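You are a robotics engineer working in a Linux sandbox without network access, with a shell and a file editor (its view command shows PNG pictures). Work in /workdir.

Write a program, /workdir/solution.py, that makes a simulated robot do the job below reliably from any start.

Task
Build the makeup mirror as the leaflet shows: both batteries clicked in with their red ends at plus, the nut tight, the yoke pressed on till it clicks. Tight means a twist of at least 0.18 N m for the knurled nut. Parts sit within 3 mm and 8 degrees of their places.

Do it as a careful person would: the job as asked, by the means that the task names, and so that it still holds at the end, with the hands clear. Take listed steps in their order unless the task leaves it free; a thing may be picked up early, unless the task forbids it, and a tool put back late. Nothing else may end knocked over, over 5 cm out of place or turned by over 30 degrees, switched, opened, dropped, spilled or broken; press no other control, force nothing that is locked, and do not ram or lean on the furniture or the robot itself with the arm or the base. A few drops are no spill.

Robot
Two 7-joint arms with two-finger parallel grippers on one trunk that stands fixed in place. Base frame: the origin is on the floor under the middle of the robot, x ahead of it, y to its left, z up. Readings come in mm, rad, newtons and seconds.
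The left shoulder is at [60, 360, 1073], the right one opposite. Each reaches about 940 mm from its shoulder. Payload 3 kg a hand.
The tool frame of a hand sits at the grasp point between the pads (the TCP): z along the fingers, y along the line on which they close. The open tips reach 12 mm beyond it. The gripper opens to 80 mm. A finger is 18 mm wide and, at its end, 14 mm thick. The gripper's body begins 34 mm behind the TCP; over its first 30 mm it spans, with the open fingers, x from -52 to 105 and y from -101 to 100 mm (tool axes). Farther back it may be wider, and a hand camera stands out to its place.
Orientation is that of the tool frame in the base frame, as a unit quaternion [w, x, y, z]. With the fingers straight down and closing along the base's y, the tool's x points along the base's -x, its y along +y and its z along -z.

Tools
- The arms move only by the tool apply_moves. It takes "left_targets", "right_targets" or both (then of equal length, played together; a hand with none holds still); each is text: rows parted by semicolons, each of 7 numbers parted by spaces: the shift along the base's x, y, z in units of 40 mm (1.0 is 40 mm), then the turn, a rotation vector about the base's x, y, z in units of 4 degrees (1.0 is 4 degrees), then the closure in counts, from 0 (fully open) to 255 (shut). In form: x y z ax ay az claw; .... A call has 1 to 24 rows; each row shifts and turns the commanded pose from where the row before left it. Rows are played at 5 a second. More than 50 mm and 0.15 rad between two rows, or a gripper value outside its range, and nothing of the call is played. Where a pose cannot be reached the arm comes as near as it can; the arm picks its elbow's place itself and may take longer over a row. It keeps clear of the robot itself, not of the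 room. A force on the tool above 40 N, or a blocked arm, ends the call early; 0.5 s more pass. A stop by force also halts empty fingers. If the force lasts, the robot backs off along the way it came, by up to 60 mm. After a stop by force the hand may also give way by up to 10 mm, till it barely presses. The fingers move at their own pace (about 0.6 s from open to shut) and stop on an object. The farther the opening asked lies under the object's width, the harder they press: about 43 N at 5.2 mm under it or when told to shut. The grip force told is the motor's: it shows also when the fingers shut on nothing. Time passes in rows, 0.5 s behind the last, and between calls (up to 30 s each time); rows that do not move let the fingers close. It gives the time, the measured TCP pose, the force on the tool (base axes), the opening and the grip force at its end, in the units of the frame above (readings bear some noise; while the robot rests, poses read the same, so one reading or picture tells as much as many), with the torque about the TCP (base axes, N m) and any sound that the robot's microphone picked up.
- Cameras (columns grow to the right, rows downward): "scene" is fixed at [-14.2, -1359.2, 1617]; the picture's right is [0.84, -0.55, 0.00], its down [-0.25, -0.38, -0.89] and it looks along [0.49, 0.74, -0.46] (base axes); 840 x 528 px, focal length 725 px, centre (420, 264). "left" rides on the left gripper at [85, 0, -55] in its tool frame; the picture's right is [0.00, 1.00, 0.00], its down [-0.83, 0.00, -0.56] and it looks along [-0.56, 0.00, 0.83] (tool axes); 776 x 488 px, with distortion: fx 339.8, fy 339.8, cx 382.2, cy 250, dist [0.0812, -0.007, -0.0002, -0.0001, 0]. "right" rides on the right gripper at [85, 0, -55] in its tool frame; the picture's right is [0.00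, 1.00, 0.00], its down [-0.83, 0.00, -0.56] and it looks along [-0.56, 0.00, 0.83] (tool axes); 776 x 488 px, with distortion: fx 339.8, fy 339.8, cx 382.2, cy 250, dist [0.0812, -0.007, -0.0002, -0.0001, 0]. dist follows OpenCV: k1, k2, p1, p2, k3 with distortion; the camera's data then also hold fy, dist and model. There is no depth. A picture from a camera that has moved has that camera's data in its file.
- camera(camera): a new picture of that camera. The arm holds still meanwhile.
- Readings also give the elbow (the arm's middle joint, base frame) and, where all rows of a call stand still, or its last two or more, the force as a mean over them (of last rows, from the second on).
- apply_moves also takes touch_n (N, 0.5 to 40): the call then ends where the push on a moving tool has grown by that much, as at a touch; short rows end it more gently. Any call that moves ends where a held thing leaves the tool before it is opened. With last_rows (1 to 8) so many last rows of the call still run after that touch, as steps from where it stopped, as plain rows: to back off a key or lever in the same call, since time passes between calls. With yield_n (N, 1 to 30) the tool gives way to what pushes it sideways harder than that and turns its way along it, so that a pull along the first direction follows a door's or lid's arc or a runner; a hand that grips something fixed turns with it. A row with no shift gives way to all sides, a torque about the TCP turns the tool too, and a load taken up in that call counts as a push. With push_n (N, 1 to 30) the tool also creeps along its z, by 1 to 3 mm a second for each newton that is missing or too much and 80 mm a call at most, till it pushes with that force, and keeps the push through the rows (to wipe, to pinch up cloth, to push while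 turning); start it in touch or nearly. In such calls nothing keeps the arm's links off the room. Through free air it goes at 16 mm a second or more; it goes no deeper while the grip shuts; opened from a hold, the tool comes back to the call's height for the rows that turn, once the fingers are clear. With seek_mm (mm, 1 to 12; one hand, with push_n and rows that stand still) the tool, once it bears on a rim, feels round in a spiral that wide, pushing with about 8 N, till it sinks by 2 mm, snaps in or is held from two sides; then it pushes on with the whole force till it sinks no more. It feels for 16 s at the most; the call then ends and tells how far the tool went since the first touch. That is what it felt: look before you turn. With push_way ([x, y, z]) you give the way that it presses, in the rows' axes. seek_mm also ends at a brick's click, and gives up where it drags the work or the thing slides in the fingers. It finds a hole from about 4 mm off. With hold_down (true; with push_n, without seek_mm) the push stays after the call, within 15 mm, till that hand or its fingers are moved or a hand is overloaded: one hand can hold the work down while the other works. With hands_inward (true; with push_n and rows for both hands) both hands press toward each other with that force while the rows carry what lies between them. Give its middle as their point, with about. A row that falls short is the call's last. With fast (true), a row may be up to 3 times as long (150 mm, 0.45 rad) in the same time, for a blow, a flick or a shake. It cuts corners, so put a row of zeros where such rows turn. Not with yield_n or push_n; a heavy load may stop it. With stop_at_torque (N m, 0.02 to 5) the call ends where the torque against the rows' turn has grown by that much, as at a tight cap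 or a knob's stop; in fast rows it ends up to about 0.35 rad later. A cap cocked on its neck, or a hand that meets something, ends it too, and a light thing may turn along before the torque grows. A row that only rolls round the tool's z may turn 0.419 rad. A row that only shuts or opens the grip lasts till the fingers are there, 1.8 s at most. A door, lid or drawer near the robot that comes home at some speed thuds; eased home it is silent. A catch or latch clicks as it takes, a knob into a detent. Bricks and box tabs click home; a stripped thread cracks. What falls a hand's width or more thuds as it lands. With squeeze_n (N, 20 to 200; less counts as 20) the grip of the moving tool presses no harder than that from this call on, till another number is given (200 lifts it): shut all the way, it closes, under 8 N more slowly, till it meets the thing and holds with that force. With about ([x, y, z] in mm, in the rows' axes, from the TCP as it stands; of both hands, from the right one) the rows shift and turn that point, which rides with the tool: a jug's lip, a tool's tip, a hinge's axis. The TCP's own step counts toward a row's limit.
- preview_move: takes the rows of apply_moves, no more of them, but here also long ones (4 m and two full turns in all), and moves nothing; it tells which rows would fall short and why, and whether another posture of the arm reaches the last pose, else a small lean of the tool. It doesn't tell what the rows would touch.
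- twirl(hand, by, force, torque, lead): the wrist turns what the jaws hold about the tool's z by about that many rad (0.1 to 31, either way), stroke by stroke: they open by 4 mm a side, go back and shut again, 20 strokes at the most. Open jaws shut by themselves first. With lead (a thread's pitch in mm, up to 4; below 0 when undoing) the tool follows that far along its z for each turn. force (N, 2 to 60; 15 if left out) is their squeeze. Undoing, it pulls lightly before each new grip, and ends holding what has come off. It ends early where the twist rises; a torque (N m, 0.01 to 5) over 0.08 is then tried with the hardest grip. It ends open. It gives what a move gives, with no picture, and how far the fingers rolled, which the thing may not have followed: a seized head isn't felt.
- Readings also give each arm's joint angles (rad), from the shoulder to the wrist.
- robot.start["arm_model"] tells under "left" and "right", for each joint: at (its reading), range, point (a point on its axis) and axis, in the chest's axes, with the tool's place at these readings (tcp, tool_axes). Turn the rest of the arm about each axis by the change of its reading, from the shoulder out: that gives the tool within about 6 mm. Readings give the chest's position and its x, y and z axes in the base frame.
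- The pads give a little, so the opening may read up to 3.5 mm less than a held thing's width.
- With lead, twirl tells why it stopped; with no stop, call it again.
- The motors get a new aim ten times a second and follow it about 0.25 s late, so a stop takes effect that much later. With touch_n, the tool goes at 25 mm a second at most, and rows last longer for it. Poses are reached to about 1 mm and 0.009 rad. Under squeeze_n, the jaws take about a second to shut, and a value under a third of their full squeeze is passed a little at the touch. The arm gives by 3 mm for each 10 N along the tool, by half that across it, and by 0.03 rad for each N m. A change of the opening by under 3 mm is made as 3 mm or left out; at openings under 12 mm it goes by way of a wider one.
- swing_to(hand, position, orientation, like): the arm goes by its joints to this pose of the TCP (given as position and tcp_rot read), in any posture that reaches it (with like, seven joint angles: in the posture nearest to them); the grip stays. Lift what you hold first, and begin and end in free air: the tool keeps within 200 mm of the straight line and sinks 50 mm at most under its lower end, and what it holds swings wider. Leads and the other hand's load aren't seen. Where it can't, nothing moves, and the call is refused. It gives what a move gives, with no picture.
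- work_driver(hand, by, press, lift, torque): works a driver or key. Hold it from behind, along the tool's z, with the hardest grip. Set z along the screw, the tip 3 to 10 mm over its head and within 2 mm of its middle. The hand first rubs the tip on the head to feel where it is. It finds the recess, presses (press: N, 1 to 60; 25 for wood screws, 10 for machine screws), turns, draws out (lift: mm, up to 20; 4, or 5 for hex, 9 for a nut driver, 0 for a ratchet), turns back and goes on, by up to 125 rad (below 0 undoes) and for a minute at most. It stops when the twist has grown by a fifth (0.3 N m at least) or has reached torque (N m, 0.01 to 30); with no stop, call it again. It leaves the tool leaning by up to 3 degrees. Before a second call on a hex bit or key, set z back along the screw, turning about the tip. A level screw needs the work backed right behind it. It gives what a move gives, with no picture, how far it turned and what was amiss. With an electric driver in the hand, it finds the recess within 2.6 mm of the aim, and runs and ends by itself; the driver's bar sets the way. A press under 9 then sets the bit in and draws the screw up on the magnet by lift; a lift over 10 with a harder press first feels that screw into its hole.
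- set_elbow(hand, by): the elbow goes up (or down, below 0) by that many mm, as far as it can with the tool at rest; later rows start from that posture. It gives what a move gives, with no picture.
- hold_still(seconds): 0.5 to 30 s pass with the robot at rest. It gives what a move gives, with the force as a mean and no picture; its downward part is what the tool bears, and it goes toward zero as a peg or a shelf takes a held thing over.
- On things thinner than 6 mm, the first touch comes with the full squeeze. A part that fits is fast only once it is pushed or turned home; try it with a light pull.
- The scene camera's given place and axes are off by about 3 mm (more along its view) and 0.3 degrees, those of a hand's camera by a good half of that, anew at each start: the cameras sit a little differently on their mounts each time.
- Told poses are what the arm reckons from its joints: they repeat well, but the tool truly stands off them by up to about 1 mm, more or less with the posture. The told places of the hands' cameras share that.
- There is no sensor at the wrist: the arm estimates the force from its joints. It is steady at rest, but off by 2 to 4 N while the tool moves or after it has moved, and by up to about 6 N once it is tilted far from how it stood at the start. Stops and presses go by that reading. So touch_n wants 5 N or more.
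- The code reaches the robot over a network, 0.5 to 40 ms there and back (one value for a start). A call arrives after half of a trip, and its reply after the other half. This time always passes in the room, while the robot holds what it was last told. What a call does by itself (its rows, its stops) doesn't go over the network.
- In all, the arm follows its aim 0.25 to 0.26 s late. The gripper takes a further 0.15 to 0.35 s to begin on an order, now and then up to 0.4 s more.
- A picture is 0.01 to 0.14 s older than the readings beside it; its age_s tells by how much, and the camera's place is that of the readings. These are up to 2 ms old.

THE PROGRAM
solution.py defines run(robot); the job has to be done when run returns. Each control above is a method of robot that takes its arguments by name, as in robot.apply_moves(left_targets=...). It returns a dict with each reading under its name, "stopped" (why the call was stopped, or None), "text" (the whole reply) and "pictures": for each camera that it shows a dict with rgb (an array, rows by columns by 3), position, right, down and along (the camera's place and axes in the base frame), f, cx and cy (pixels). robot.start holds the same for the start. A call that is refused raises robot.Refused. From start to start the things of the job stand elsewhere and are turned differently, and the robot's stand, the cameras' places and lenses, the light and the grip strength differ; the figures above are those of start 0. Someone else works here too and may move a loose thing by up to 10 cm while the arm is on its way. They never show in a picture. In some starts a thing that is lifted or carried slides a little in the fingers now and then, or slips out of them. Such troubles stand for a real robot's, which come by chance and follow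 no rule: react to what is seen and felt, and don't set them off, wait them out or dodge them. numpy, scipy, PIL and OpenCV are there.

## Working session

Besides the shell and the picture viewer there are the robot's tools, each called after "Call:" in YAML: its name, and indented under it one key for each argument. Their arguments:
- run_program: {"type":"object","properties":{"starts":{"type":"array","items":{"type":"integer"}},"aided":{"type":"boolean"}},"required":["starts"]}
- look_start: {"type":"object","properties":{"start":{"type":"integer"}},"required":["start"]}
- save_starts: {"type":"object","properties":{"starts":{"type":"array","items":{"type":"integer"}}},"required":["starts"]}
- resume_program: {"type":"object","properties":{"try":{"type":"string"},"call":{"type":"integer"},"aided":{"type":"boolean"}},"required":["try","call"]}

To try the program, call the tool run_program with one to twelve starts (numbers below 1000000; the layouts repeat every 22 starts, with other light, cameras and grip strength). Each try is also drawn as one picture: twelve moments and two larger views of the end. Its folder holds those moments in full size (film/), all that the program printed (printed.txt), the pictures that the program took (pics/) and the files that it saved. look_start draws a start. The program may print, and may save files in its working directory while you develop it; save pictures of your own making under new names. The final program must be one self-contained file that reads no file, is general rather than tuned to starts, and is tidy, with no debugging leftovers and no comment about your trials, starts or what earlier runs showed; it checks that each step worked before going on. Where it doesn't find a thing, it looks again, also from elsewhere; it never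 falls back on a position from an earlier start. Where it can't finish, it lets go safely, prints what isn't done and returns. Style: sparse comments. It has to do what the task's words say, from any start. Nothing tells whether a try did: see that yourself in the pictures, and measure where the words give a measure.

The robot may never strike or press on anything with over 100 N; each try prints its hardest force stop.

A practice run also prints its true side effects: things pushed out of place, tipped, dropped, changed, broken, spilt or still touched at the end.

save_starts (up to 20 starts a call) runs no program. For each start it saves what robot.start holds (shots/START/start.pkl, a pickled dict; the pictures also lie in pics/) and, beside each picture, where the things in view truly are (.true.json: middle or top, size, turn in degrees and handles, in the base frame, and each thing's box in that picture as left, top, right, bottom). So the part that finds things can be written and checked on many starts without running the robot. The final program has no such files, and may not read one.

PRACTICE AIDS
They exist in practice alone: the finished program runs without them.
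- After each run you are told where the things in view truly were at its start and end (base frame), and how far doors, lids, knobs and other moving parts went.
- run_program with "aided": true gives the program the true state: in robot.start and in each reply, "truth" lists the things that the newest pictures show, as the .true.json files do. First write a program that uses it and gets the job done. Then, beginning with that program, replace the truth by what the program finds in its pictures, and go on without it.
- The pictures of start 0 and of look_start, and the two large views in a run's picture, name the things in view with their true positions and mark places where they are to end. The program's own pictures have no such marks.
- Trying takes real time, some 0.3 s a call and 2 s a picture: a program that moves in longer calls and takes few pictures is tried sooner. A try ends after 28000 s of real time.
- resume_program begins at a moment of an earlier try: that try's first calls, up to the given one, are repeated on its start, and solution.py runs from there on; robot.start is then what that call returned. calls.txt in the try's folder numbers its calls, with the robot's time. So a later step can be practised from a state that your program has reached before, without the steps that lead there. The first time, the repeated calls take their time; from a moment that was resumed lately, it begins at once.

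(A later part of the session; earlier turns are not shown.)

```bash
cd /workdir && cat dev/src/c_plan.py
```

```text
# ---------------------------------------------------------------- grips and room to move

HAND = [Box((-20.5, 20.5), (-101, 101), (-60, -34)), Box((-28, 28), (-101, 101), (-105, -60)),
        Box((-52, -20), (-17, 17), (-82, -45)), Box((78, 112), (-18, 18), (-82, -50)),
        Box((20, 55), (-9, 9), (-100, -80)), Box((55, 85), (-9, 9), (-92, -70)), Box((-48, 48), (-48, 48), (-260, -105))]
HAND_CORNERS = np.concatenate([grid_of(*box.limits) for box in HAND])
FAR = 32.0
NOTHING = np.zeros((0, 3))
Grip = collections.namedtuple("Grip", "cost pose width fits", defaults=[True])
Plan = collections.namedtuple("Plan", "cost grip")
Relay = collections.namedtuple("Relay", "cost grip place ways")


def distance_to(boxes, T, points):
    limits, points = np.array([box.limits for box in boxes]), T[:3, :3].T @ points.T - (T[:3, 3] @ T[:3, :3])[:, None]
    points = points[:, ((points > limits[..., :1].min(0) - FAR) & (points < limits[..., 1:].max(0) + FAR)).all(0)]
    beyond = np.maximum(limits[..., :1] - points, points - limits[..., 1:])
    return (norm(np.maximum(beyond, 0), axis=1) + np.minimum(beyond.max(1), 0)).min(initial=FAR)


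def distance_to_limb(end, direction, length, radius, points):
    points = points[points[:, 2] > end[2] - 2 * radius - FAR]
    along = np.clip((end - points) @ direction, 0, length)
    return min(norm(points - end + along[:, None] * direction, axis=1).min(initial=math.inf), end[2] - TABLE) - radius


def stand(x, y, z, rotation=np.eye(3)):
    return frame((x, y, z), rotation)


def at_height(T, z):
    return stand(*T[:2, 3], z, T[:3, :3])


def grip_at(height, lean, ahead=0.0, yaw=0.0):
    rotation = hand(yaw, lean)
    return frame(height * Z + ahead * rotation[:, 2], rotation)


def kind(key):
    return key.rstrip(" 12")


def laid_at(name, T, spot):
    """The pose with the turn of T in which a part lies on the table with its middle over a spot."""
    T = shifted(T, spot - middle_of(name, T))
    return shifted(T, (TABLE - apply(T, SKINS[name])[:, 2].min()) * Z)


@dataclass
class Part:
    """seat is the part's height in the base. grips are in the part's frame and hold for each of its turns; with those that
    fit, it can be put on. lays are its ways to lie on the table, each with the turns from which it settles into that.
    doubt is how far it may settle in the fingers."""
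    seat: float
    grips: list
    turns: list
    lays: list
    doubt: tuple = (1.5, 0.5, 2.5, 1.5, 4, 1.5)


def first(option):
    return option[0]


WALL = 4.0
SAME = frame()
ANY_YAW = spins(Z, range(0, 360, 15))
HALF_TURN = spins(Z, (0, 180))
ROLLED = spins(X, range(-60, 61, 5))
SIDEWAYS = frame(rotation=ON_ITS_SIDE)
FLIPS = {name: stand(0, 0, height, turn(X, 180))
         for name, height in (("cover", 0), ("column", 24.9), ("nut", 11.9), ("head", 0))}
POST_GRIPS = [stand(68.5 * s, 13 * t, -43, hand(90 * t, lean)) for s in SIDES for t in SIDES for lean in (35, 38, 45, 52)]
BATTERY_GRIPS = [Grip(abs(lean) / 10 + 5 * (ahead < -8) + abs(aside), grip_at(0, lean, ahead, 90) @ stand(aside, 0, 0), 49.5)
                 for lean in range(-20, 41, 10) for ahead, aside in ((-8, 0), (-12, 0), (-9, -5), (-9, 5))]
BATTERY_GRIPS += [Grip(cost + abs(x) / 10 + lean / 10, stand(x, 0, height + math.sqrt(lean) / 2, hand(0, lean)), width, False)
                  for cost, height, width in ((4, 7, 13.6), (6, 11.5, 13.6), (12, 16.5, 10.5))
                  for x in (-19, -10, 0, 10, 19) for lean in (0, 15, 30)]
COVER_GRIPS = [Grip((lean - 42) / 3, shifted(grip_at(43.5, lean), 1.3 * X), 26.6) for lean in (42, 47)]
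COVER_GRIPS += [Grip(3, grip_at(41, lean), 26.6, False) for lean in (0, 20)]
COVER_GRIPS += [Grip(8, FLIPS["cover"] @ stand(0, 62.5 * s, -2, hand(0, lean)), WALL, False) for s in SIDES for lean in (0, 42)]
YOKE_GRIPS = [Grip(0, grip_at(17, 0, yaw=yaw), 20.9) for yaw in (-19, 19)]
YOKE_GRIPS += [Grip(4, shifted(grip_at(81, lean, -11, 90), 68 * s * X), 16.4, False) for s in SIDES for lean in (-45, -55)]
YOKE_GRIPS += [Grip(6 + abs(lean) / 20, frame(yoke_arc(angle), turn(Y, -angle) @ turn(X, roll))
                    @ grip_at(0, lean, -5 - abs(lean) / 11, yaw), 7.8, False)
               for angle in (25, 45, 65) for roll in range(0, 360, 30) for lean in (-45, 0, 45) for yaw in (0, 180)]
HEAD_GRIPS = [Grip(max(lean / 10, -lean / 6) + abs(around) / 15, frame(turn(Y, around) @ (47 * Z), hand(0, lean)), 16.0)
              for lean in range(-50, 51, 10) for around in (0, 20, 40, -20, -40) if lean * around >= 0]
HEAD_GRIPS += [Grip(8, frame(turn(Y, around) @ (47 * Z), hand(0, lean)), 16.0, False)
               for around in (-60, 60) for lean in (around / 2, around, around * 1.5)]
HEAD_GRIPS += [Grip(12, frame(rotation=turn(X, 90)) @ stand(x, 0, z, hand(yaw, lean)), 14.6, False)
               for x, z, yaw, lean in ((73.8, 7.8, 0, 45), (71, 7.5, 0, 22), (68.5, 5.5, 0, 0), (68.5, 5.5, 180, 0))]
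HEAD_TURNS = HALF_TURN + [FLIPS["head"] @ spin for spin in HALF_TURN]
PARTS = {
    "base": Part(0, [Grip(lean / 10, grip_at(84, lean), 11.8) for lean in (0, 15, 30, 45)], ANY_YAW, [(SAME, ANY_YAW)]),
    "battery": Part(27, BATTERY_GRIPS, HALF_TURN, [(SAME, ROLLED)], (0.3, 0.3, 1.5, 2, 2, 2)),
    "cover": Part(16, COVER_GRIPS, ANY_YAW, [(lay, ANY_YAW) for lay in (SAME, SIDEWAYS, FLIPS["cover"])]),
    "column": Part(55, [Grip(lean / 10, grip_at(24 + lean / 15, lean), 21.1) for lean in (0, 15, 30)]
                   + [Grip(8, grip_at(16, lean, -8), 21.1) for lean in (-45, -55)]
                   + [Grip(8, grip_at(13, -89, -4), 21.1, False)],
                   ANY_YAW + [FLIPS["column"] @ spin for spin in ANY_YAW], [(SAME, ANY_YAW), (SIDEWAYS, ANY_YAW)]),
    "nut": Part(80, [Grip(abs(lean) / 10 + 4 * (lean < 0), grip_at(14 + abs(lean) / 15, lean), 31.0)
                     for lean in (0, 15, 30, -27)]
                + [Grip(8, grip_at(7, lean, -10), 31.0) for lean in (-45, -55)] + [Grip(8, grip_at(6, -90, -4), 31.0, False)],
                ANY_YAW + [FLIPS["nut"] @ spin for spin in ANY_YAW],
                [(SAME, ANY_YAW), (SIDEWAYS, [tip @ spin for tip in spins(Y, (0, -12, 12)) for spin in ANY_YAW]),
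                 (FLIPS["nut"], ANY_YAW)]),
    "yoke": Part(94, YOKE_GRIPS, HALF_TURN, [(SAME, HALF_TURN), (frame(rotation=turn(X, 91.4)), HALF_TURN)],
                 (1.5, 0.5, 2.5, 2, 4, 3)),
    "head": Part(179, HEAD_GRIPS, HEAD_TURNS, [(lay, HEAD_TURNS) for lay in spins(Y, (0, 45)) + spins(X, [90])]),
}


def hold_of(name, grip):
    """The part's pose in the hand. The column and the head are alike either way up: their top is toward the hand."""
    hold = inv(grip)
    return hold @ FLIPS[name] if name in ("column", "head") and hold[2, 2] > 0 else hold


class Table:
    """What is known to lie where, and what the hands can do there."""

    def __init__(self):
        self.loose, self.lost, self.fitted, self.mishaps, self.wall, self.views = {}, set(), [], [], 480.0, []

    @property
    def base(self):
        return self.loose["base"]

    def has(self, name):
        return any(name == fitted for fitted, _ in self.fitted)

    def skin(self, key):
        things = [(kind(key), SAME)] + self.fitted * (key == "base")
        return np.concatenate([apply(self.loose[key] @ T, SKINS[name]) for name, T in things])

    def obstacles(self, *without):
        return np.concatenate([self.skin(key) for key in self.loose if key not in without] + [np.zeros((1, 3))])

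    def room(self, arm, T, width, points, gripped=NOTHING):
        """The least gap between the arm and the points, the table or the wall; only the fingers may touch gripped."""
        wrist, forearm, pin, _, _ = arm.posture(T)
        corners, tips = apply(T, HAND_CORNERS), apply(T, mirrored((9, width / 2 + 14, 12)))
        return min(distance_to(HAND, T, points), distance_to(HAND, T, gripped), distance_to(fingers(width), T, points),
                   distance_to_limb(wrist, forearm, 250, 70, points),
                   distance_to_limb(wrist + 70 * pin, forearm, 120, 60, points),
                   corners[:, 2].min() - TABLE, 4 * (tips[:, 2].min() - TABLE),
                   self.wall - corners[:, 1].max(), self.wall - wrist[1] - 130)

    def effort(self, arm, T, width, points, gripped=NOTHING, grace=0):
        """The cost of coming down to a pose; infinite where it is out of reach or in the way of something."""
        if T[2, 2] > -0.45:
            return math.inf
        slack = min(arm.slack(T), arm.slack(lifted(T, 70)))
        room = math.inf if slack >= -2 * grace else -math.inf
        for up in (0, 12, 30, 55):
            if room >= -grace:
                room = min(room, self.room(arm, lifted(T, up), width, points, gripped))
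        if room < -grace:
            return math.inf
        _, _, _, bend, roll = arm.posture(T)
        distrust = sum(6 * math.exp(-sum(gap(T, mishap)) / 20) for mishap in self.mishaps)
        return (4 * math.exp(-slack / 15) + 8 * math.exp(-room / 4) + max(0, 30 - bend) / 10
                + abs(roll - arm.posture(arm.pose).roll) / 400 + distrust)

    def widest(self, arm, poses, width, points):
        """The widest opening round a part's width for which the fingers have room at the poses."""
        openings = [min(OPEN, width + extra) for extra in (OPEN, 28, 17, 9)]
        return next((opening for opening in openings if all(self.room(arm, T, opening, points) > 3 for T in poses)),
                    openings[-1])

    def grips_on(self, arm, key, T, fitting=False):
        """The grips that a hand can take on a part that lies at T, with all their costs."""
        name, points = kind(key), self.obstacles(key)
        gripped = apply(T, SKINS[name])
        for grip in PARTS[name].grips:
            turned = []
            for spin in PARTS[name].turns if grip.fits or not fitting else ():
                pose = T @ spin @ grip.pose
                if pose[2, 2] < -0.5 and abs(pose[2, 1]) < (0.4 if grip.fits and name != "head" else 0.75):
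                    cost = grip.cost + 20 * abs(pose[2, 1]) + self.effort(arm, pose, grip.width + 9, points, gripped)
                    turned.append(grip._replace(cost=cost, pose=spin @ grip.pose))
            yield from (each for each in sorted(turned, key=first)[:5] if each.cost < math.inf)

    def placings(self, arm, hold, width, targets, points, grace=0):
        """(cost, target) for the targets at which a part that is held so can be let go, the easiest first."""
        options = [(self.effort(arm, target @ inv(hold), width + 8, points, grace=grace), target) for target in targets]
        return sorted((option for option in options if option[0] < math.inf), key=first)

    def plan_move(self, arm, key, T, grips, targets):
        """The easiest of the grips on a part at T that also serves to put it at one of the targets."""
        points, queue = self.obstacles(key), [(grip.cost + 4, grip, None) for grip in grips]
        while queue:
            queue.sort(key=first)
            cost, grip, goal = queue.pop(0)
            if goal is None:
                hold = hold_of(kind(key), grip.pose)
                queue += [(grip.cost + more, grip, target @ inv(hold))
                          for more, target in self.placings(arm, hold, grip.width, targets, points)[:2]]
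            elif arm.reaches(T @ grip.pose, goal):
                log('plan', arm.side, key, '%.1f' % cost, 'w', grip.width, *['yaw %.0f tilt %.0f' % (tilt_and_yaw(H)[1], np.degrees(norm(tilt_and_yaw(H)[0]))) for H in (T @ grip.pose, goal)])  #D
                return Plan(cost, grip)
        return Plan(math.inf, None)

    def handy(self, T, points, spare):
        """Whether the right hand can do all the work on a base that stands there."""
        arm, radial = self.right, heading(T[:3, 3] - self.right.shoulder)
        poses = [stand(*T[:2, 3], TABLE + height, hand(radial)) for height in (90, 270)]
        if not self.has("cover"):
            poses += [T @ stand(0, side * SLOT, height) @ grip_at(0, 10, -8, 90 * side)
                      for side in SIDES for height in (38, 90)]
        if min(map(arm.slack, poses)) < spare:
            return False
        poses += [stand(*T[:2, 3], TABLE + 94, hand(radial + yaw)) for yaw in range(-100, 201, 30)]
        return all(self.room(arm, pose, 60, points) > spare for pose in poses)

    def shoves(self, arm, key):
        """(cost, hand pose, shift) for the pushes with shut fingers that take a thing along a free way."""
        skin, points, middle = self.skin(key), self.obstacles(key), middle_of(kind(key), self.loose[key])
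        nearby, radius = cKDTree(points), norm((skin - middle)[:, :2], axis=1).max()
        for way in ring(1, 0, 18):
            lane = skin[(abs((skin - middle) @ np.cross(Z, way)) < 9) & (skin[:, 2] < skin[:, 2].min() + 45)]
            touching = [(nearby.query(skin + far * way + 5 * Z, distance_upper_bound=4)[0] < 4).sum()
                        for far in range(0, 121, 10)]
            for far in (40, 80, 120) if len(lane) else ():
                goal = middle + far * way
                if max(touching[:far // 10 + 1]) > touching[0] + 8 or not self.is_bare(goal, radius + 25):
                    break
                back, shift, options = lane[np.argmin(lane @ way)], (far + 10) * way, []
                start = middle + ((back - middle) @ way - 22) * way
                for yaw, lean in itertools.product(range(0, 360, 30), (0, 22, 45)):
                    pose = stand(*start[:2], max(back[2] + 6, TABLE + 17), hand(heading(way) + yaw, lean))
                    cost = self.effort(arm, pose, 0, np.r_[points, skin]) + lean / 10 + 3 * bool(yaw % 90)
                    for k in (1, 0.5):
                        cost += cost < math.inf and self.effort(arm, shifted(pose, k * shift), 0, points)
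                    options.append((cost, pose, shift))
                if min(options, key=first)[0] < math.inf and norm((goal - self.right.shoulder)[:2]) < 770:
                    yield min(options, key=first)

    def plan_shove(self, arm, key):
        """(thing, hand pose, shift) for the push, of a part or of the base beside it, that best frees the part."""
        plans = []
        for pushed in (key, "base"):
            before = self.loose[pushed]
            for cost, pose, shift in list(self.shoves(arm, pushed)):
                self.loose[pushed] = shifted(before, shift - 10 * unit(shift))
                if pushed != key and not self.handy(self.base, self.obstacles("base"), 3):
                    continue
                room = cKDTree(self.obstacles(key)[:, :2]).query(self.skin(key)[:, :2])[0].min()
                apart = cKDTree(self.skin("base")[:, :2]).query(self.skin(key)[:, :2])[0].min()
                grips = self.grips_on(self.right, key, self.loose[key])
                cost = cost / 2 + 5 * (pushed != key) + min([grip.cost for grip in grips] + [50])
                plans.append((cost - (min(room, 60) + min(apart, 120)) / 6, pushed, pose, shift))
            self.loose[pushed] = before
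        log('shoves', [(round(p[0]), p[1], f1(p[3][:2])) for p in sorted(plans, key=first)[:4]])  #D
        return next((plan[1:] for plan in sorted(plans, key=first)[:8] if arm.reaches(plan[2], shifted(*plan[2:]))), None)

    def gauge(self, arm, load):
        """A function that tells the clearance of the hand, and of the held part's skin if there is one, at a pose."""
        points, width = self.obstacles(), OPEN if load is None else arm.width
        nearby = cKDTree(points)

        def clearance(T):
            room = self.room(arm, T, width, points)
            if load is None:
                return room
            carried = apply(T, load)
            return min(room, nearby.query(carried, distance_upper_bound=2 * FAR)[0].min() / 1.6, carried[:, 2].min() - TABLE)

        return clearance

    def plan_way(self, arm, goal, load=None, onward=()):
        """Poses that lead to the goal over what is in the way, and leave the arm fit for the onward poses.

        A load goes no higher than it must, and not toward the table's edge."""
        start, clearance, ways = arm.pose, self.gauge(arm, load), []

        def clear_height(T):
            lowest = max(T[2, 3], TABLE + 165) if load is None or "base" in self.lost else TABLE + 35
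            heights, rooms = lowest + np.arange(0, 330, 15), []
            while len(rooms) < len(heights) and max(rooms, default=0) <= 16:
                T = at_height(T, heights[len(rooms)])
                rooms.append(min(clearance(T), arm.slack(T) + 25))
            return heights[np.argmax(rooms)]

        def drawn_in(T, by, upright):
            x, y, z = T[:3, 3] + by * unit((arm.shoulder - T[:3, 3]) * (1, 1, 0))
            return stand(x if load is None else max(x, min(T[0, 3], 590)), y, z,
                         hand(tilt_and_yaw(T)[1]) if upright else T[:3, :3])

        for other_way, upright, inward in itertools.product((False, True), (False, True), (0, 70, 140)):
            near, far = drawn_in(start, inward, upright), drawn_in(goal, inward, upright)
            track = arm.route(near, far, 30, other_way)
            track = [start] + (arm.route(start, near, 30) + track + arm.route(far, goal, 30) if inward or upright else track)
            heights, index = np.array([clear_height(T) for T in track]), np.arange(len(track))
            heights[[0, -1]] = np.maximum(heights[[0, -1]], (start[2, 3], goal[2, 3]))
            heights = (heights - 30 * np.maximum(abs(index - index[:, None]) - 1, 0)).max(1)
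            track = [at_height(T, height) for T, height in zip(track, heights)]
            up, down = (arm.route(a, b) if gap(a, b)[0] > 0.01 else [] for a, b in ((start, track[0]), (track[-1], goal)))
            poses = up + track[1:] + down
            least, misses = min(map(clearance, track)), arm.misses(poses)
            if least > 0 and 0 not in misses:
                ways.append((min(least - 12, 0) - 5 * len(misses) - 20 * (not arm.reaches(*onward, by=poses)), poses))
                if ways[-1][0] == 0:
                    log('way', other_way, upright, inward, round(least), heights[::2].round())  #D
                    return poses
        if not ways:
            raise Trouble("there is no free way")
        log('way poor', [round(way[0]) for way in ways])  #D
        return max(ways, key=first)[1]

    def is_bare(self, spot, radius):
        """Whether a round spot lies wholly on the table."""
        edge = ring(radius, TABLE, 16) + (*spot[:2], 0)
        return all(any(view.sample("no wood", point[None]) < 0.5 for view in self.views if view.sees(point[None])[0])
                   for point in edge[edge[:, 0] < 600])

    def places(self, key, T, near, openness=0.5):
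        """(pose, ways to let go) for laying a part from T on bare table, the nearest and most open spots first."""
        name, taken = kind(key), []
        radius = max(30, norm(SKINS[name] - SKINS[name].mean(0), axis=1).max())
        spots = grid_of(range(500, 821, 15), range(-520, 300, 15), 0)
        rooms = np.minimum(cKDTree(self.obstacles(key)[:, :2]).query(spots[:, :2])[0] - radius, 100)
        order = np.argsort(norm((spots - near)[:, :2], axis=1) - openness * rooms + 2000 * (rooms < 20))
        for spot in spots[order[rooms[order] > 6]]:
            in_reach = norm((spot - self.right.shoulder)[:2]) < (830 if name == "cover" else 760)
            if "base" in self.lost and norm((spot - self.base[:3, 3])[:2]) < 190 + radius:
                continue
            if in_reach and all(norm(spot - old) > 45 for old in taken) and self.is_bare(spot, radius + 20):
                taken.append(spot)
                for lay, turns in PARTS[name].lays[:1 if T[2, 2] > 0.95 else None]:
                    for spin in spins(Z, (0,) if turns is ANY_YAW and abs(lay[2, 2]) > 0.99 else range(0, 360, 45)):
                        yield laid_at(name, spin @ lay, spot), [laid_at(name, spin @ lay @ each, spot) for each in turns]

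    def find_wall(self):
        """The wall on the left runs along the table's edge."""
        view, ys = self.views[0], np.arange(380, 700, 5)
        wood = [y for y in ys if view.sample("wood", grid_of(range(620, 800, 15), y, TABLE)) > 0.5]
        self.wall = max(wood, default=440) + 20.0
        log('wall', self.wall)  #D
```

```bash
cd /workdir && cat dev/src/b_arm.py dev/src/a2_parts.py
```

```text
# ---------------------------------------------------------------- arms

DOWN = np.diag([-1.0, 1.0, -1.0])
OPEN = 80.0
Posture = collections.namedtuple("Posture", "wrist forearm pin bend roll")


class Trouble(Exception):
    """A step did not go as planned."""


def hand(yaw, lean=0.0, roll=0.0):
    """Fingers down with the camera toward yaw + 180; lean raises the camera's side."""
    return turn(Z, yaw) @ turn(X, roll) @ turn(Y, lean) @ DOWN


def shifted(T, by):
    return frame(T[:3, 3] + by, T[:3, :3])


def lifted(T, by):
    """A hand pose drawn back as steeply as it can be without a finger crossing the gap between them."""
    return shifted(T, by * unit(Z - T[2, 1] * T[:3, 1]))


def spins(axis, angles):
    return [frame(rotation=turn(axis, angle)) for angle in angles]


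def tilt_and_yaw(T):
    axis = np.cross(-Z, T[:3, 2])
    tilt = unit(axis) * math.atan2(norm(axis), -T[2, 2])
    return tilt, heading(-Rot.from_rotvec(-tilt).apply(T[:3, 0]))


def gap(A, B):
    return norm(A[:3, 3] - B[:3, 3]), norm(six_of(inv(A) @ B)[3:])


class Arm:
    def __init__(self, robot, side):
        self.robot, self.side, self.reading, self.opening = robot, side, robot.start, OPEN
        chest = frame(robot.start["chest position"], np.transpose(robot.start["chest axes"]))
        self.shoulder = apply(chest, robot.start["arm_model"][side]["point"][0])
        model = robot.start["arm_model"][side]
        self.roll_range = np.sort(np.degrees(model["range"][6]) * np.dot(model["axis"][6], model["tool_axes"][2]))
        self.mount = inv(self.pose) @ camera_pose(robot.start["pictures"][side])
        self.first_shot = robot.start["pictures"][side], self.pose
        self.calibrated, self.wood, self.clicked = False, None, False

    def read(self, name):
        return np.array(self.reading[f"{self.side}_{name}"], float)

    @property
    def pose(self):
        return frame(self.read("position"), Rot.from_quat(np.roll(self.read("tcp_rot"), -1)).as_matrix())

    @property
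    def width(self):
        return float(self.read("grip_width"))

    @property
    def twist(self):
        return float(self.read("wrist_torque")[2])

    def posture(self, T):
        """Estimates the wrist's centre, the directions of the forearm and the wrist's pin, and its bend and roll."""
        flange, z = apply(T, (0, 0, -207)), T[:3, 2]
        wrist = flange - 88 * unit(flange - self.shoulder)
        for _ in range(3):
            span = wrist - self.shoulder
            length = min(max(norm(span), 100), 719)
            corner = math.acos((length ** 2 + 393 ** 2 - 327 ** 2) / (2 * length * 393)) + 0.21
            across_arm = unit(cross(Z, span))
            forearm = (math.cos(corner) * span + math.sin(corner) * cross(across_arm, span)) / norm(span)
            pin = cross(forearm, z)
            sign = 1 if pin @ across_arm > -0.3 * norm(pin) else -1
            pin = sign * unit(pin)
            wrist = flange - 88 * cross(z, pin)
        bend = sign * math.degrees(math.acos(np.clip(forearm @ z, -1, 1)))
        roll = math.degrees(math.atan2(cross(pin, T[:3, 1]) @ z, pin @ T[:3, 1]))
        middle = self.roll_range.mean()
        return Posture(wrist, forearm, pin, bend, middle + wrap(roll - middle))

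    def slack(self, T):
        """How far a pose lies inside the arm's reach; below 0 it is out of reach."""
        wrist, _, _, bend, roll = self.posture(T)
        # With the wrist nearly straight, the forearm takes over some of the roll.
        spare_roll = min(roll - self.roll_range[0], self.roll_range[1] - roll) - 5 + max(0, 25 - abs(bend))
        return min(714 - norm(wrist - self.shoulder), bend + 10, 3 * spare_roll)

    def route(self, start, goal, step=40.0, other_way=False):
        """Poses from start to goal, turning the way round that keeps the wrist in its range."""
        (tilt0, yaw0), (tilt1, yaw1) = tilt_and_yaw(start), tilt_and_yaw(goal)
        radial0, radial1 = (heading(T[:3, 3] - self.shoulder) for T in (start, goal))
        wanted = radial1 - radial0 - (self.posture(goal).roll - self.posture(start).roll)
        swing = wrap(yaw1 - yaw0)
        if abs(swing) > 20:
            swing += 360 * round((wanted - swing) / 360)
        swing -= other_way * math.copysign(360, swing)
        shift = goal[:3, 3] - start[:3, 3]
        tilting = np.degrees(tilt1 - tilt0)
        angle = max(norm(tilting + swing * Rot.from_rotvec(tilt).apply(Z)) for tilt in (tilt0, tilt1))
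        count = math.ceil(max(norm(shift) / step, max(angle, math.hypot(swing, norm(tilting))) / 8, 1))
        speeds = np.r_[0.3, 0.7, np.ones(count - 2), 0.7, 0.3] if count > 1 else np.ones(1)
        return [frame(start[:3, 3] + k * shift, Rot.from_rotvec(tilt0 + k * (tilt1 - tilt0)).as_matrix()
                      @ hand(yaw0 + k * swing)) for k in np.cumsum(speeds) / speeds.sum()]

    def rows(self, start, poses):
        claw = round(255 * (1 - self.opening / OPEN))
        for a, b in zip([start] + poses, poses):
            spin = Rot.from_matrix(b[:3, :3] @ a[:3, :3].T).as_rotvec(degrees=True)
            yield " ".join(f"{v:.4f}" for v in np.r_[(b[:3, 3] - a[:3, 3]) / 40, spin / 4]) + f" {claw}"

    def misses(self, poses):
        """Asks the robot where along the poses the arm would fall short; counts from the end, which is 0."""
        poses = poses[::-math.ceil(len(poses) / 24)][::-1]
        try:
            text = self.robot.preview_move(**{f"{self.side}_targets": ";".join(self.rows(self.pose, poses))})["text"]
        except self.robot.Refused:
            return [0]
        listed = re.search(r"fall short: rows? ([\d, ]+)", text)
        if listed: log('preview', text[:200])  #D
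        return [len(poses) - int(row) for row in re.findall(r"\d+", listed[1])] if listed else []

    def reaches(self, *goals, by=()):
        """Whether the arm would get to each of the goals in turn, after going by some poses."""
        poses = list(by)
        for goal in goals:
            poses += self.route(poses[-1] if poses else self.pose, goal)
            if 0 in self.misses(poses):
                return False
        return True

    def play(self, poses, **options):
        """Moves through the poses; gives why the robot stopped early, or None."""
        rows = list(self.rows(self.pose, poses))
        for i in range(0, len(rows), 24):
            self.reading = self.robot.apply_moves(**{f"{self.side}_targets": ";".join(rows[i:i + 24])}, **options)
            self.clicked |= bool(re.search(r"^heard.*(snap|click)", self.reading["text"], re.M))
            if self.reading["stopped"]:
                break
        log_move(self, poses[-1], len(rows), options)  #D
        return self.reading["stopped"]

    def move(self, goal, step=40.0, **options):
        return self.play(self.route(self.pose, goal, step), **options)

    def go(self, goal, step=40.0, within=None, **options):
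        """A move through free air."""
        for _ in range(3):
            stopped = self.move(goal, step, **options)
            if stopped:
                raise Trouble(stopped)
            distance, angle = gap(self.pose, goal)
            if distance < (within or 3) and angle < (within or 2) or max(distance, angle) > 15:
                break
        if distance > 4 or angle > 3:
            raise Trouble("a pose was out of reach")

    def lower(self, depth, force=8, step=4.0):
        """Goes straight down till it touches something; tells whether it did."""
        return bool(self.move(shifted(self.pose, -depth * Z), step, touch_n=force))

    def rise(self, height, step=20.0):
        stopped = self.move(shifted(self.pose, height * Z), step)
        if stopped:
            raise Trouble(stopped)

    def spin(self, degrees, step=20.0, **options):
        """Turns the downward hand about its own axis, anticlockwise from above."""
        count = math.ceil(abs(degrees) / step + 1e-6)
        speeds = np.r_[0.4, np.ones(count), 0.4]
        return self.play([self.pose @ spin for spin in spins(-Z, degrees * np.cumsum(speeds) / speeds.sum())], **options)

    def seek(self):
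        """Feels round for the hole under a part that bears on a rim."""
        self.play([self.pose] * 3, push_n=10, seek_mm=6, push_way=[0, 0, -1])

    def press(self):
        """Presses straight down, harder each time, till something has clicked; tells whether it has."""
        for force, step in ((24, 1.2), (32, 1.2), (39, 1.2), (39, 2.5), (39, 4)):
            self.lower(22, force, step)
            if self.clicked:
                return True
        return False

    def untwist(self):
        """Brings the joints back to their usual posture, high over the table."""
        self.rise(max(1100 - self.pose[2, 3], 10))
        self.reading = self.robot.swing_to(hand=self.side, position=[620, math.copysign(220, self.shoulder[1]), 1120],
                                           orientation=[0, 0, 1, 0], like=list(self.robot.start[f"{self.side}_joint angles"]))
        log_move(self, self.pose, 0, {'swing': np.degrees(self.read("joint angles")).round()})  #D

    def jaws(self, opening):
        self.opening = opening
        self.play([self.pose] * 2)
        return self.width

    def view_of(self, picture, tool):
        return View(picture, tool @ self.mount, tool, [(fingers(self.width), tool)], self.wood)

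    def look(self):
        view = self.view_of(self.robot.camera(camera=self.side)["pictures"][self.side], self.pose); note_view(view, self); return view  #D
        return self.view_of(self.robot.camera(camera=self.side)["pictures"][self.side], self.pose)

    def calibrate(self, picture, tool):
        """Corrects the camera's mount by where the open fingers show in a picture."""
        camera = tool @ self.mount
        seen, share = fit(PADS, tool, [View(picture, camera, tool)], np.array([1.5, 1.5, 2.5, 0.15, 0.15, 0.15]), camera, 30)
        log('calib', self.side, f2(six_of(inv(tool) @ seen)), '%.2f' % share)  #D
        if share > 0.65:
            self.mount, self.calibrated = inv(seen) @ camera, True


# ---------------------------------------------------------------- finding the parts

def on_table(height, rotation=np.eye(3)):
    return frame((0, 0, TABLE + height), rotation)


def upright_ring(radius, y, angles):
    return [(radius * math.sin(a), y, radius * math.cos(a)) for a in np.radians(angles)]


@dataclass
class Stance:
    """A way for a thing to lie: the (colour, points) that show it, its pose at the origin, and the yaws and
    heights to try."""
    colours: list
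    pose: np.ndarray
    yaws: range = range(1)
    lifts: tuple = (0,)


SHEET = frame((0, 0, 0), turn(X, -30))
LEAFLET = [Box((-211, 211), (0, 2), (0, 305))]
SOLIDS = {"leaflet": LEAFLET, "base": BASE, "head": HEAD, "yoke": YOKE, "cover": COVER, "battery": BATTERY, "nut": NUT,
          "column": COLUMN, "battery rest": [Box((-45, 45), (-40, 40), (-15, -7))],
          "yoke rest": [Box((-40, 40), (-40, 40), (-12, 0)), post(4, 0, 15)],
          "head rest": [Box((-85, 85), (-40, 40), (-73, -61))] + [Box((60 * s, 77 * s), (-9, 9), (-61, 5.5)) for s in SIDES]}
BATTERY_COLOURS = [("blue", grid_of(range(-20, 8, 6), 0, 0)), ("red", grid_of((15, 19, 22), 0, 0)),
                   ("no blue", grid_of((-18, -6, 6), (-12, 12), 0))]
YOKE_COLOURS = [("copper", [yoke_arc(a) for a in range(-75, 76, 10)]), ("copper", ring(6, 18, 6)),
                ("copper", mirrored((74.5, 0, 90), (68, 7, 90), (62, 7, 90)))]
COVER_COLOURS = [("white", np.r_[ring(60, 24, 16), ring(35, 24, 8)]), ("no white", ring(80, 14, 16)),
                 ("no copper", ring(66, 20, 16)), ("white", ring(30, 24, 16))]
NUT_COLOURS = [("brass", ring(11, 12)), ("no brass", ring(22, 10))]
COLUMN_COLOURS = [("copper", np.r_[ring(8.8, 24, 8), ring(4, 6, 4)]), ("no copper", ring(19, 20))]
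LAID_OUT = {
    "leaflet": Stance([("white", grid_of(range(-200, 201, 50), 0, (8, 40))), ("white", grid_of((-204, 204), 0, (8, 40))),
                       ("wood", grid_of(range(-200, 201, 25), -9, -5)), ("no white", grid_of((-220, 220), -2, (-3, 3)))],
                      on_table(0) @ SHEET, range(-135, -44, 2)),
    "base": Stance([("copper", ring(61.5, 16, 16)), ("white", ring(53, 16, 16)), ("no white", ring(70, 16))], on_table(0)),
    "head": Stance([("copper", upright_ring(58, 0, range(-70, 71, 14))), ("white", upright_ring(49, 8, range(0, 360, 20))),
                    ("no white", upright_ring(38, 8, range(0, 360, 30))), ("no wood", mirrored((66, 0, 7)))],
                   on_table(73), range(0, 360, 5)),
    "yoke": Stance(YOKE_COLOURS + [("no copper", mirrored((18, 14, 16), (35, 14, 24), (48, 14, 34)))],
                   on_table(12), range(0, 180, 3)),
    "cover": Stance(COVER_COLOURS, on_table(0)),
    "battery": Stance(BATTERY_COLOURS, on_table(15), range(0, 360, 10)),
    "nut": Stance(NUT_COLOURS + [("no white", ring(26, 10))], on_table(0)),
    "column": Stance(COLUMN_COLOURS + [("dark", ring(2, 24, 4)), ("no white", ring(26, 12))], on_table(0)),
}
ON_ITS_SIDE = turn(Y, 90)
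FALLEN = {
    "base": [LAID_OUT["base"]],
    "head": [Stance(LAID_OUT["head"].colours, on_table(73), range(0, 360, 5), (0, 106)),
             Stance([("copper", upright_ring(56, 5, range(0, 360, 20))), ("white", upright_ring(49, 8, range(0, 360, 20))),
                     ("no white", upright_ring(38, 8, range(0, 360, 30))), ("brass", mirrored((64, 0, 3), (68, 0, -3)))],
                    on_table(8.2, turn(X, 90)), range(0, 180, 4), (0, 12))],
    "yoke": [Stance(LAID_OUT["yoke"].colours, on_table(0), range(0, 180, 3), (0, 12, 94)),
             Stance(YOKE_COLOURS + [("no copper", mirrored((18, 0, 32), (35, 0, 42), (25, 0, 2), (48, 0, 14), (45, 0, 75)))],
                    on_table(10.4, turn(X, 91)), range(0, 360, 3), (0, 12))],
    "cover": [Stance(COVER_COLOURS, on_table(0), lifts=(0, 12, 16)),
              Stance(COVER_COLOURS, on_table(38.8, turn(X, 180)), lifts=(0, 12))],
    "battery": [Stance(BATTERY_COLOURS, on_table(7), range(0, 360, 10), (0, 8, 16, 24))],
    "nut": [Stance(NUT_COLOURS, on_table(0), lifts=(0, 12, 40, 80, 90)),
            Stance([("brass", grid_of(0, (-11, -5, 5, 11), (3, 9))), ("no brass", grid_of(0, (-9, 0, 9), (-14, 26)))],
                   on_table(15.5, ON_ITS_SIDE), range(0, 180, 10))],
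    "column": [Stance(COLUMN_COLOURS + [("no copper", ring(2, 24, 4))], on_table(0), lifts=(0, 12, 40, 55)),
               Stance([("copper", grid_of(-6, (-6, 0, 6), (3, 12, 21))), ("no copper", grid_of(0, (-17, 17), (3, 12, 21))),
                       ("no copper", grid_of(0, (-7, 0, 7), (-12, 37)))],
                      on_table(10.8, ON_ITS_SIDE), range(0, 180, 10), (0, 12, 40))],
    "head rest": [Stance([("no wood", mirrored((78, 33, -61), (40, 33, -61), (0, 33, -61), (30, 0, -61))),
                          ("wood", mirrored((95, 25, -73), (60, 50, -73), (0, 50, -73)))], on_table(73), range(0, 180, 3))],
}
TILTED = {
    "head": [("copper", upright_ring(56, 4, range(0, 360, 20))), ("white", upright_ring(49, 8, range(0, 360, 20))),
             ("brass", mirrored((65, 0, 0)))],
    "yoke": [("copper", [yoke_arc(a) for a in range(-75, 76, 10)] + mirrored((68, 0, 75), (68, 0, 87), (4, 0, 4), (4, 0, 17)))],
    "cover": [("white", np.r_[ring(62, 22), ring(62, 4), ring(35, 23, 6), ring(10, 37, 6)])],
    "battery": BATTERY_COLOURS[:2],
    "nut": [("brass", np.r_[ring(14, 2), ring(14, 10)])],
    "column": [("copper", np.r_[ring(9, 2), ring(9, 23)])],
}
SKINS = {name: np.concatenate([solid.skin(14 if name == "leaflet" else 6) for solid in solids if solid.solid])
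         for name, solids in SOLIDS.items()}
ON_TABLE = np.array([4, 4, 0.8, 0.2, 0.2, 4])
ANYHOW = np.array([5, 5, 6, 8, 8, 8])
ROUND = ("cover", "column", "nut")
WHOLE_TABLE = (400, 1130), (-720, 480)


def upright_pivot(T):
    return frame(T[:3, 3])


def middle_of(name, T):
    return apply(T, SKINS[name].mean(0))


def levelled(name, T):
    """The same pose, rolled so that the y axis of a lying cylinder is level."""
    if name != "battery" and (name not in ROUND or abs(T[2, 2]) > 0.999):
        return T
    axis = T[:3, 0 if name == "battery" else 2]
    side = unit(np.cross(Z, axis))
    columns = [axis, side, np.cross(axis, side)] if name == "battery" else [np.cross(side, axis), side, axis]
    return frame(T[:3, 3], np.column_stack(columns))


def settled(name, T):
    """The same pose, raised if it reaches into the table."""
    return shifted(T, max(0, TABLE - apply(T, SKINS[name])[:, 2].min()) * Z)


def sightings(name, stances, views, area=WHOLE_TABLE, known=None):
    """The poses in which a thing seems to lie in an area, the likeliest first; also those in which it leans on known points."""
    found = []
    for stance, lift in [(stance, lift) for stance in stances for lift in stance.lifts]:
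        for score, T in detect(stance.colours, shifted(stance.pose, lift * Z), stance.yaws, views, area, 3):
            if score > 0.6:
                near = sorted(views, key=lambda view: norm(view.eye - T[:3, 3]))[:4]
                T, share = fit(SOLIDS[name], T, near, ON_TABLE, upright_pivot(T))
                found.append((score ** 2 * share, T))
    for score, T in detect_tilted(TILTED[name], views, area, known) if known and name in TILTED else ():
        T, share = fit(SOLIDS[name], T, views, ANYHOW, frame(middle_of(name, T)), 10)
        skin = apply(T, SKINS[name])
        if skin[:, 2].min() > TABLE - 4:
            found.append((score ** 2 * share * (0.8 if known.query(skin)[0].min() < 7 else 0.6), T))
    found.sort(key=lambda pair: -pair[0])
    log('sightings', name, ' '.join('%.2f %s z%.2f' % (m, f1(T[:3, 3]), T[2, 2]) for m, T in found[:4]))  #D
    poses = [T for merit, T in found if merit > 0.13]
    spots = np.array([middle_of(name, T)[:2] for T in poses])
    return [T for i, T in enumerate(poses) if (norm(spots[:i] - spots[i], axis=1) > 13).all()]
```

```bash
cd /workdir; cat dev/src/z_debug.py; cat dev/src/e_run.py; ls runs 2>/dev/null | tail -3; ls | head -30
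```

```text
import pickle, traceback, time as _time
def extra(r): return [l[:120] for l in r['text'].split('\n') if not l.startswith(('left','right','chest','time','head pan','stops so'))]
def f1(v): return '('+' '.join('%.1f'%x for x in np.ravel(v))+')'
def f2(v): return '('+' '.join('%.2f'%x for x in np.ravel(v))+')'
CALLS=[0]; JOINTS=[]; FITS=[]; VIEWS=[]; STATES={}
def log(*a):
    with open('log.txt','a') as f: print('[%d]'%CALLS[0],*a,file=f)
def log_move(arm,goal,n,options):
    e=arm.pose[:3,3]-goal[:3,3]
    log('  mv',arm.side[0],'t%.0f'%arm.reading['time_s'],n,f1(arm.pose[:3,3]),'y%.0f'%tilt_and_yaw(arm.pose)[1],'e',f1(e),'%.1f'%gap(arm.pose,goal)[1],'F',f1(arm.read('ft_force')),'Tz %.2f'%arm.read('wrist_torque')[2],'w%.1f'%arm.width,' '.join('%s=%s'%kv for kv in options.items()),extra(arm.reading) or '')
TN=dict(leaflet='mirror leaflet',base='mirror base',head='mirror head',yoke='yoke',cover='battery cover',battery='battery',nut='knurled nut',column='column')
MID=dict(base=54.5,cover=19.5,column=12.5,nut=6,yoke=45.5,head=0,battery=0,leaflet=0)
def note_pose(tag,key,T,robot):
    if 'rest' in key: return log(tag,key,f1(T[:3,3]),'%.1f'%heading(T[:,0]),[(t['centre'],t['yaw'],t['tilt']) for t in robot.truth if t['name']=='mirror rest'])
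    n=key.split()[0]; c=apply(T,MID[n]*Z); t=[t for t in robot.truth if t['name']==TN[n]]; s=''
    if t and n!='leaflet':
        t=min(t,key=lambda t:norm(c-t['centre'])); s='err '+f1(c-t['centre'])+('' if n in ROUND else ' yaw %.1f'%((heading(T[:,0])-t['yaw']+90)%180-90))
    log(tag,key,f1(T[:3,3]),'%.1f'%heading(T[:,0]),s)
def note_view(view,arm):
    view.call=CALLS[0]; VIEWS.append(dict(call=CALLS[0],side=arm.side,pose=view.pose,tool=view.tool,width=arm.width,at=view.picture['position'],truth=arm.robot.truth))
    log('look',arm.side[0],'|'.join('%s %s y%d t%d'%(t['name'].split()[-1],f1(t['centre']).replace('.0',''),t['yaw'],t['tilt']) for t in arm.robot.truth if 'rest' not in t['name'] and 'leaf' not in t['name'] and norm(np.array(t['centre'])-view.tool[:3,3])<170))
def note_fit(name,view,T0,T,share,solids=None):
    FITS.append(dict(name=name,call=getattr(view,'call',0),T0=T0,T=T,share=share))
def dump():
    pickle.dump(dict(joints=JOINTS,fits=FITS,views=VIEWS,states=STATES),open('dbg.pkl','wb'))
def save_state(job,tag):
    STATES[tag]=pickle.loads(pickle.dumps(dict(call=CALLS[0],job={k:(tuple(v) if k=='grip' and v else v) for k,v in job.__dict__.items() if k not in('robot','left','right','views','arm')},active=job.arm.side,views=[(v.picture,v.pose,v.tool) for v in job.views] if tag.startswith('looking') else None,arms={a.side:dict(wood=a.wood,calibrated=a.calibrated,mount=a.mount,opening=a.opening,shoulder=a.shoulder,roll_range=a.roll_range) for a in(job.left,job.right)})))
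    log('=====',tag)
def note_nut(job,tag='nut rel'):
    y={t['name']:t['yaw'] for t in job.robot.truth}
    if 'knurled nut' in y and 'mirror base' in y: log(tag,'%.0f'%((y['mirror base']-y['knurled nut'])%360),'base',y['mirror base'])
DROPS={}; SKEW=[]
def drop_test(job,poses):
    n=job.held and kind(job.held)
    if DROPS.get(n) and len(poses)>6:
        k=max(1,round(DROPS[n].pop(0)*len(poses))); arm=job.arm; arm.play(poses[:k]); arm.jaws(min(80,arm.width+12)); arm.jaws(0); log('DROPPED',n,f1(arm.pose[:3,3])); raise Trouble('dropped on purpose')
    return poses
class Counting:
    def __init__(s,r): s._r=r; s.start=r.start; s.Refused=r.Refused; s.truth=r.start.get('truth',[])
    def __getattr__(s,n):
        f=getattr(s._r,n)
        def g(**k):
            CALLS[0]+=1; r=f(**k)
            if 'right_joint angles' in r: JOINTS.append({k:v for k,v in r.items() if k.split('_',1)[-1] in ('position','tcp_rot','joint angles','elbow')}|dict(call=CALLS[0]))
            if r.get('truth'): s.truth=r['truth']
            return r
        return g
def resumed(robot,run,tag,root=None):
    st=pickle.load(open('/workdir/runs/%s/dbg.pkl'%run,'rb'))['states'][tag]
    job=Job.__new__(Job); job.robot=robot; job.mishaps=[]; job.aim=None; job.__dict__.update(st['job']); CALLS[0]=st['call']; job.grip=job.grip and Grip(*job.grip)
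    for side in('left','right'):
        a=Arm.__new__(Arm); a.robot=robot; a.side=side; a.clicked=False; a.__dict__.update(st['arms'][side]); setattr(job,side,a)
    job.arm=getattr(job,st['active']); job.views=[View(*v) for v in pickle.load(open('/workdir/runs/%s/dbg.pkl'%(root or run),'rb'))['states']['looking over the table']['views']]
    r=robot.hold_still(seconds=0.5); job.left.reading=job.right.reading=r
    return job


def run(robot):
    job = Job(robot)
    work(job, job.steps())
065_start2011
066_start2003
066_start2008
dev
pics
runs
shots
solution.py
start0
```

```bash
cd /workdir && cat dev/slips.py dev/sm dev/lg dev/batt.py dev/ed.py dev/rs
```

```text
import glob,re,sys
for f in sorted(glob.glob('/workdir/runs/%s*/log.txt'%(sys.argv[1] if len(sys.argv)>1 else '0'))):
    L=open(f).read().split('\n'); grip=None
    for i,l in enumerate(L):
        if ' mv ' not in l: 
            if 'TROUBLE' in l and 'slipped out' in l or 'slid in the' in l: print(f.split('/')[-2],l[:90])
            continue
        t=int(re.search(r' t(\d+)',l)[1]); 
        if 'left the tool' in l or ('passed its limit' in l and 'touch_n' not in l):
            # find the rise after the last grip
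            j=i
            while j>0 and not ('touch_n=10' in L[j-2] and ' mv ' in L[j-1] and re.search(r't\d+ 2 \(',L[j-1])): j-=1
            t0=int(re.search(r' t(\d+)',L[j-1])[1]) if j else -1
            z0=float(re.search(r'\(\S+ \S+ (\S+)\)',L[j-1])[1]) if j else 0; p=re.search(r'\((\S+) (\S+) (\S+)\)',l); p0=re.search(r'\((\S+) (\S+) (\S+)\)',L[j-1]) if j else p
            tr=next((x for x in L[i:i+3] if 'TROUBLE' in x),'')
            print(f.split('/')[-2],tr.split('TROUBLE')[-1].split(' stopped')[0],'dt',t-t0,'dz %.0f'%(float(p[3])-z0),'dxy %.0f'%(((float(p[1])-float(p0[1]))**2+(float(p[2])-float(p0[2]))**2)**.5),re.search(r'row \d+',l)[0],'LIMIT' if 'limit' in l else '')
#!/bin/bash
# sm RUN : per-start summary
for d in /workdir/runs/$1*; do echo "== $(basename $d)"; grep -E "${2:-TROUBLE|Traceback|Error|poor|real time|click|left to go|seat |wall|base goes|confirm|turn 0}" $d/log.txt | grep -v " mv " | sed -E 's/ \([0-9. -]+\) [-0-9.]+ err/ err/' | cut -c1-110 | tr '\n' ';' | sed 's/;\[/; [/g'; echo; done
#!/bin/bash
# lg RUN [from-pattern] : compact log
d=$(ls -d /workdir/runs/$1*|head -1)
sed -n "/${2:-.}/,\$p" $d/log.txt | sed -E "s/ \(right hand\)| \(left hand\)//; s/the force on the tool changed by as much as was asked.*/touch/; s/(look .).*(\|[^|]*)$/\1 ..\2/; s/push_way=\[0, 0, -1\]//" | cut -c1-${3:-170}
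import sys,glob,cv2,numpy as np
tiles=[]
for d in sorted(glob.glob('runs/%s_start*'%sys.argv[1])):
    best=None
    for p in sorted(glob.glob(d+'/pics/*_right.png')):
        im=cv2.imread(p); b,g,r=[c.astype(float) for c in cv2.split(cv2.GaussianBlur(im,(0,0),1))]
        m=((b>1.35*r+10)&(b>1.15*g)).astype(np.uint8)
        n,l,s,c=cv2.connectedComponentsWithStats(m)
        big=[i for i in range(1,n) if s[i,4]>900]
        if len(big)>=2:
            best=(p,im,c[big].mean(0))
    if best is None: print(d,'none'); continue
    p,im,c=best; print(p)
    t=cv2.getRectSubPix(im,(380,300),(float(c[0]),float(c[1])))
    cv2.putText(t,d[-4:],(5,22),0,0.7,(0,255,255),2); tiles.append(t)
while len(tiles)%4: tiles.append(np.zeros_like(tiles[0]))
cv2.imwrite('/tmp/batt_%s.png'%sys.argv[1],np.vstack([np.hstack(tiles[i:i+4]) for i in range(0,len(tiles),4)]))
def sub(p,*pairs):
    p='/workdir/dev/src/'+p+'.py'; s=open(p).read()
    for a,b in zip(pairs[::2],pairs[1::2]):
        assert s.count(a)==1,(s.count(a),a); s=s.replace(a,b)
    open(p,'w').write(s)
def put(p,name,text):
    "replace the def of that name"
    import re
    p='/workdir/dev/src/'+p+'.py'; s=open(p).read()
    m=list(re.finditer(r'^( *)def %s\(.*\n(?:(?:\1 .*)?\n)*'%name,s,re.M)); assert len(m)==1,(len(m),name); m=m[0]
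    tail=len(m.group(0))-len(m.group(0).rstrip('\n'))
    open(p,'w').write(s[:m.start()]+text.strip('\n')+'\n'*tail+s[m.end():] if text.strip() else s[:m.start()]+s[m.end():])
#!/bin/bash
# rs RUN TAG FIRSTSTEP [ROOT] [DROPS] : build a resuming program; prints the call number
cd /workdir; cat > dev/src/x2.py <<EOT

def run(robot):
    robot=Counting(robot); job=resumed(robot,'$1','$2','${4:-$1}'); t=_time.time()
    steps=job.steps(); steps=steps[[s[0] for s in steps].index('$3'):]
    DROPS.update(${5:-dict()})
    try: work(job, steps)
    except Exception: log(traceback.format_exc()); print(traceback.format_exc()[-400:])
    log('real time %.0f'%(_time.time()-t)); dump()
EOT
dev/mk x2; grep "===== $2" runs/$1/log.txt
```

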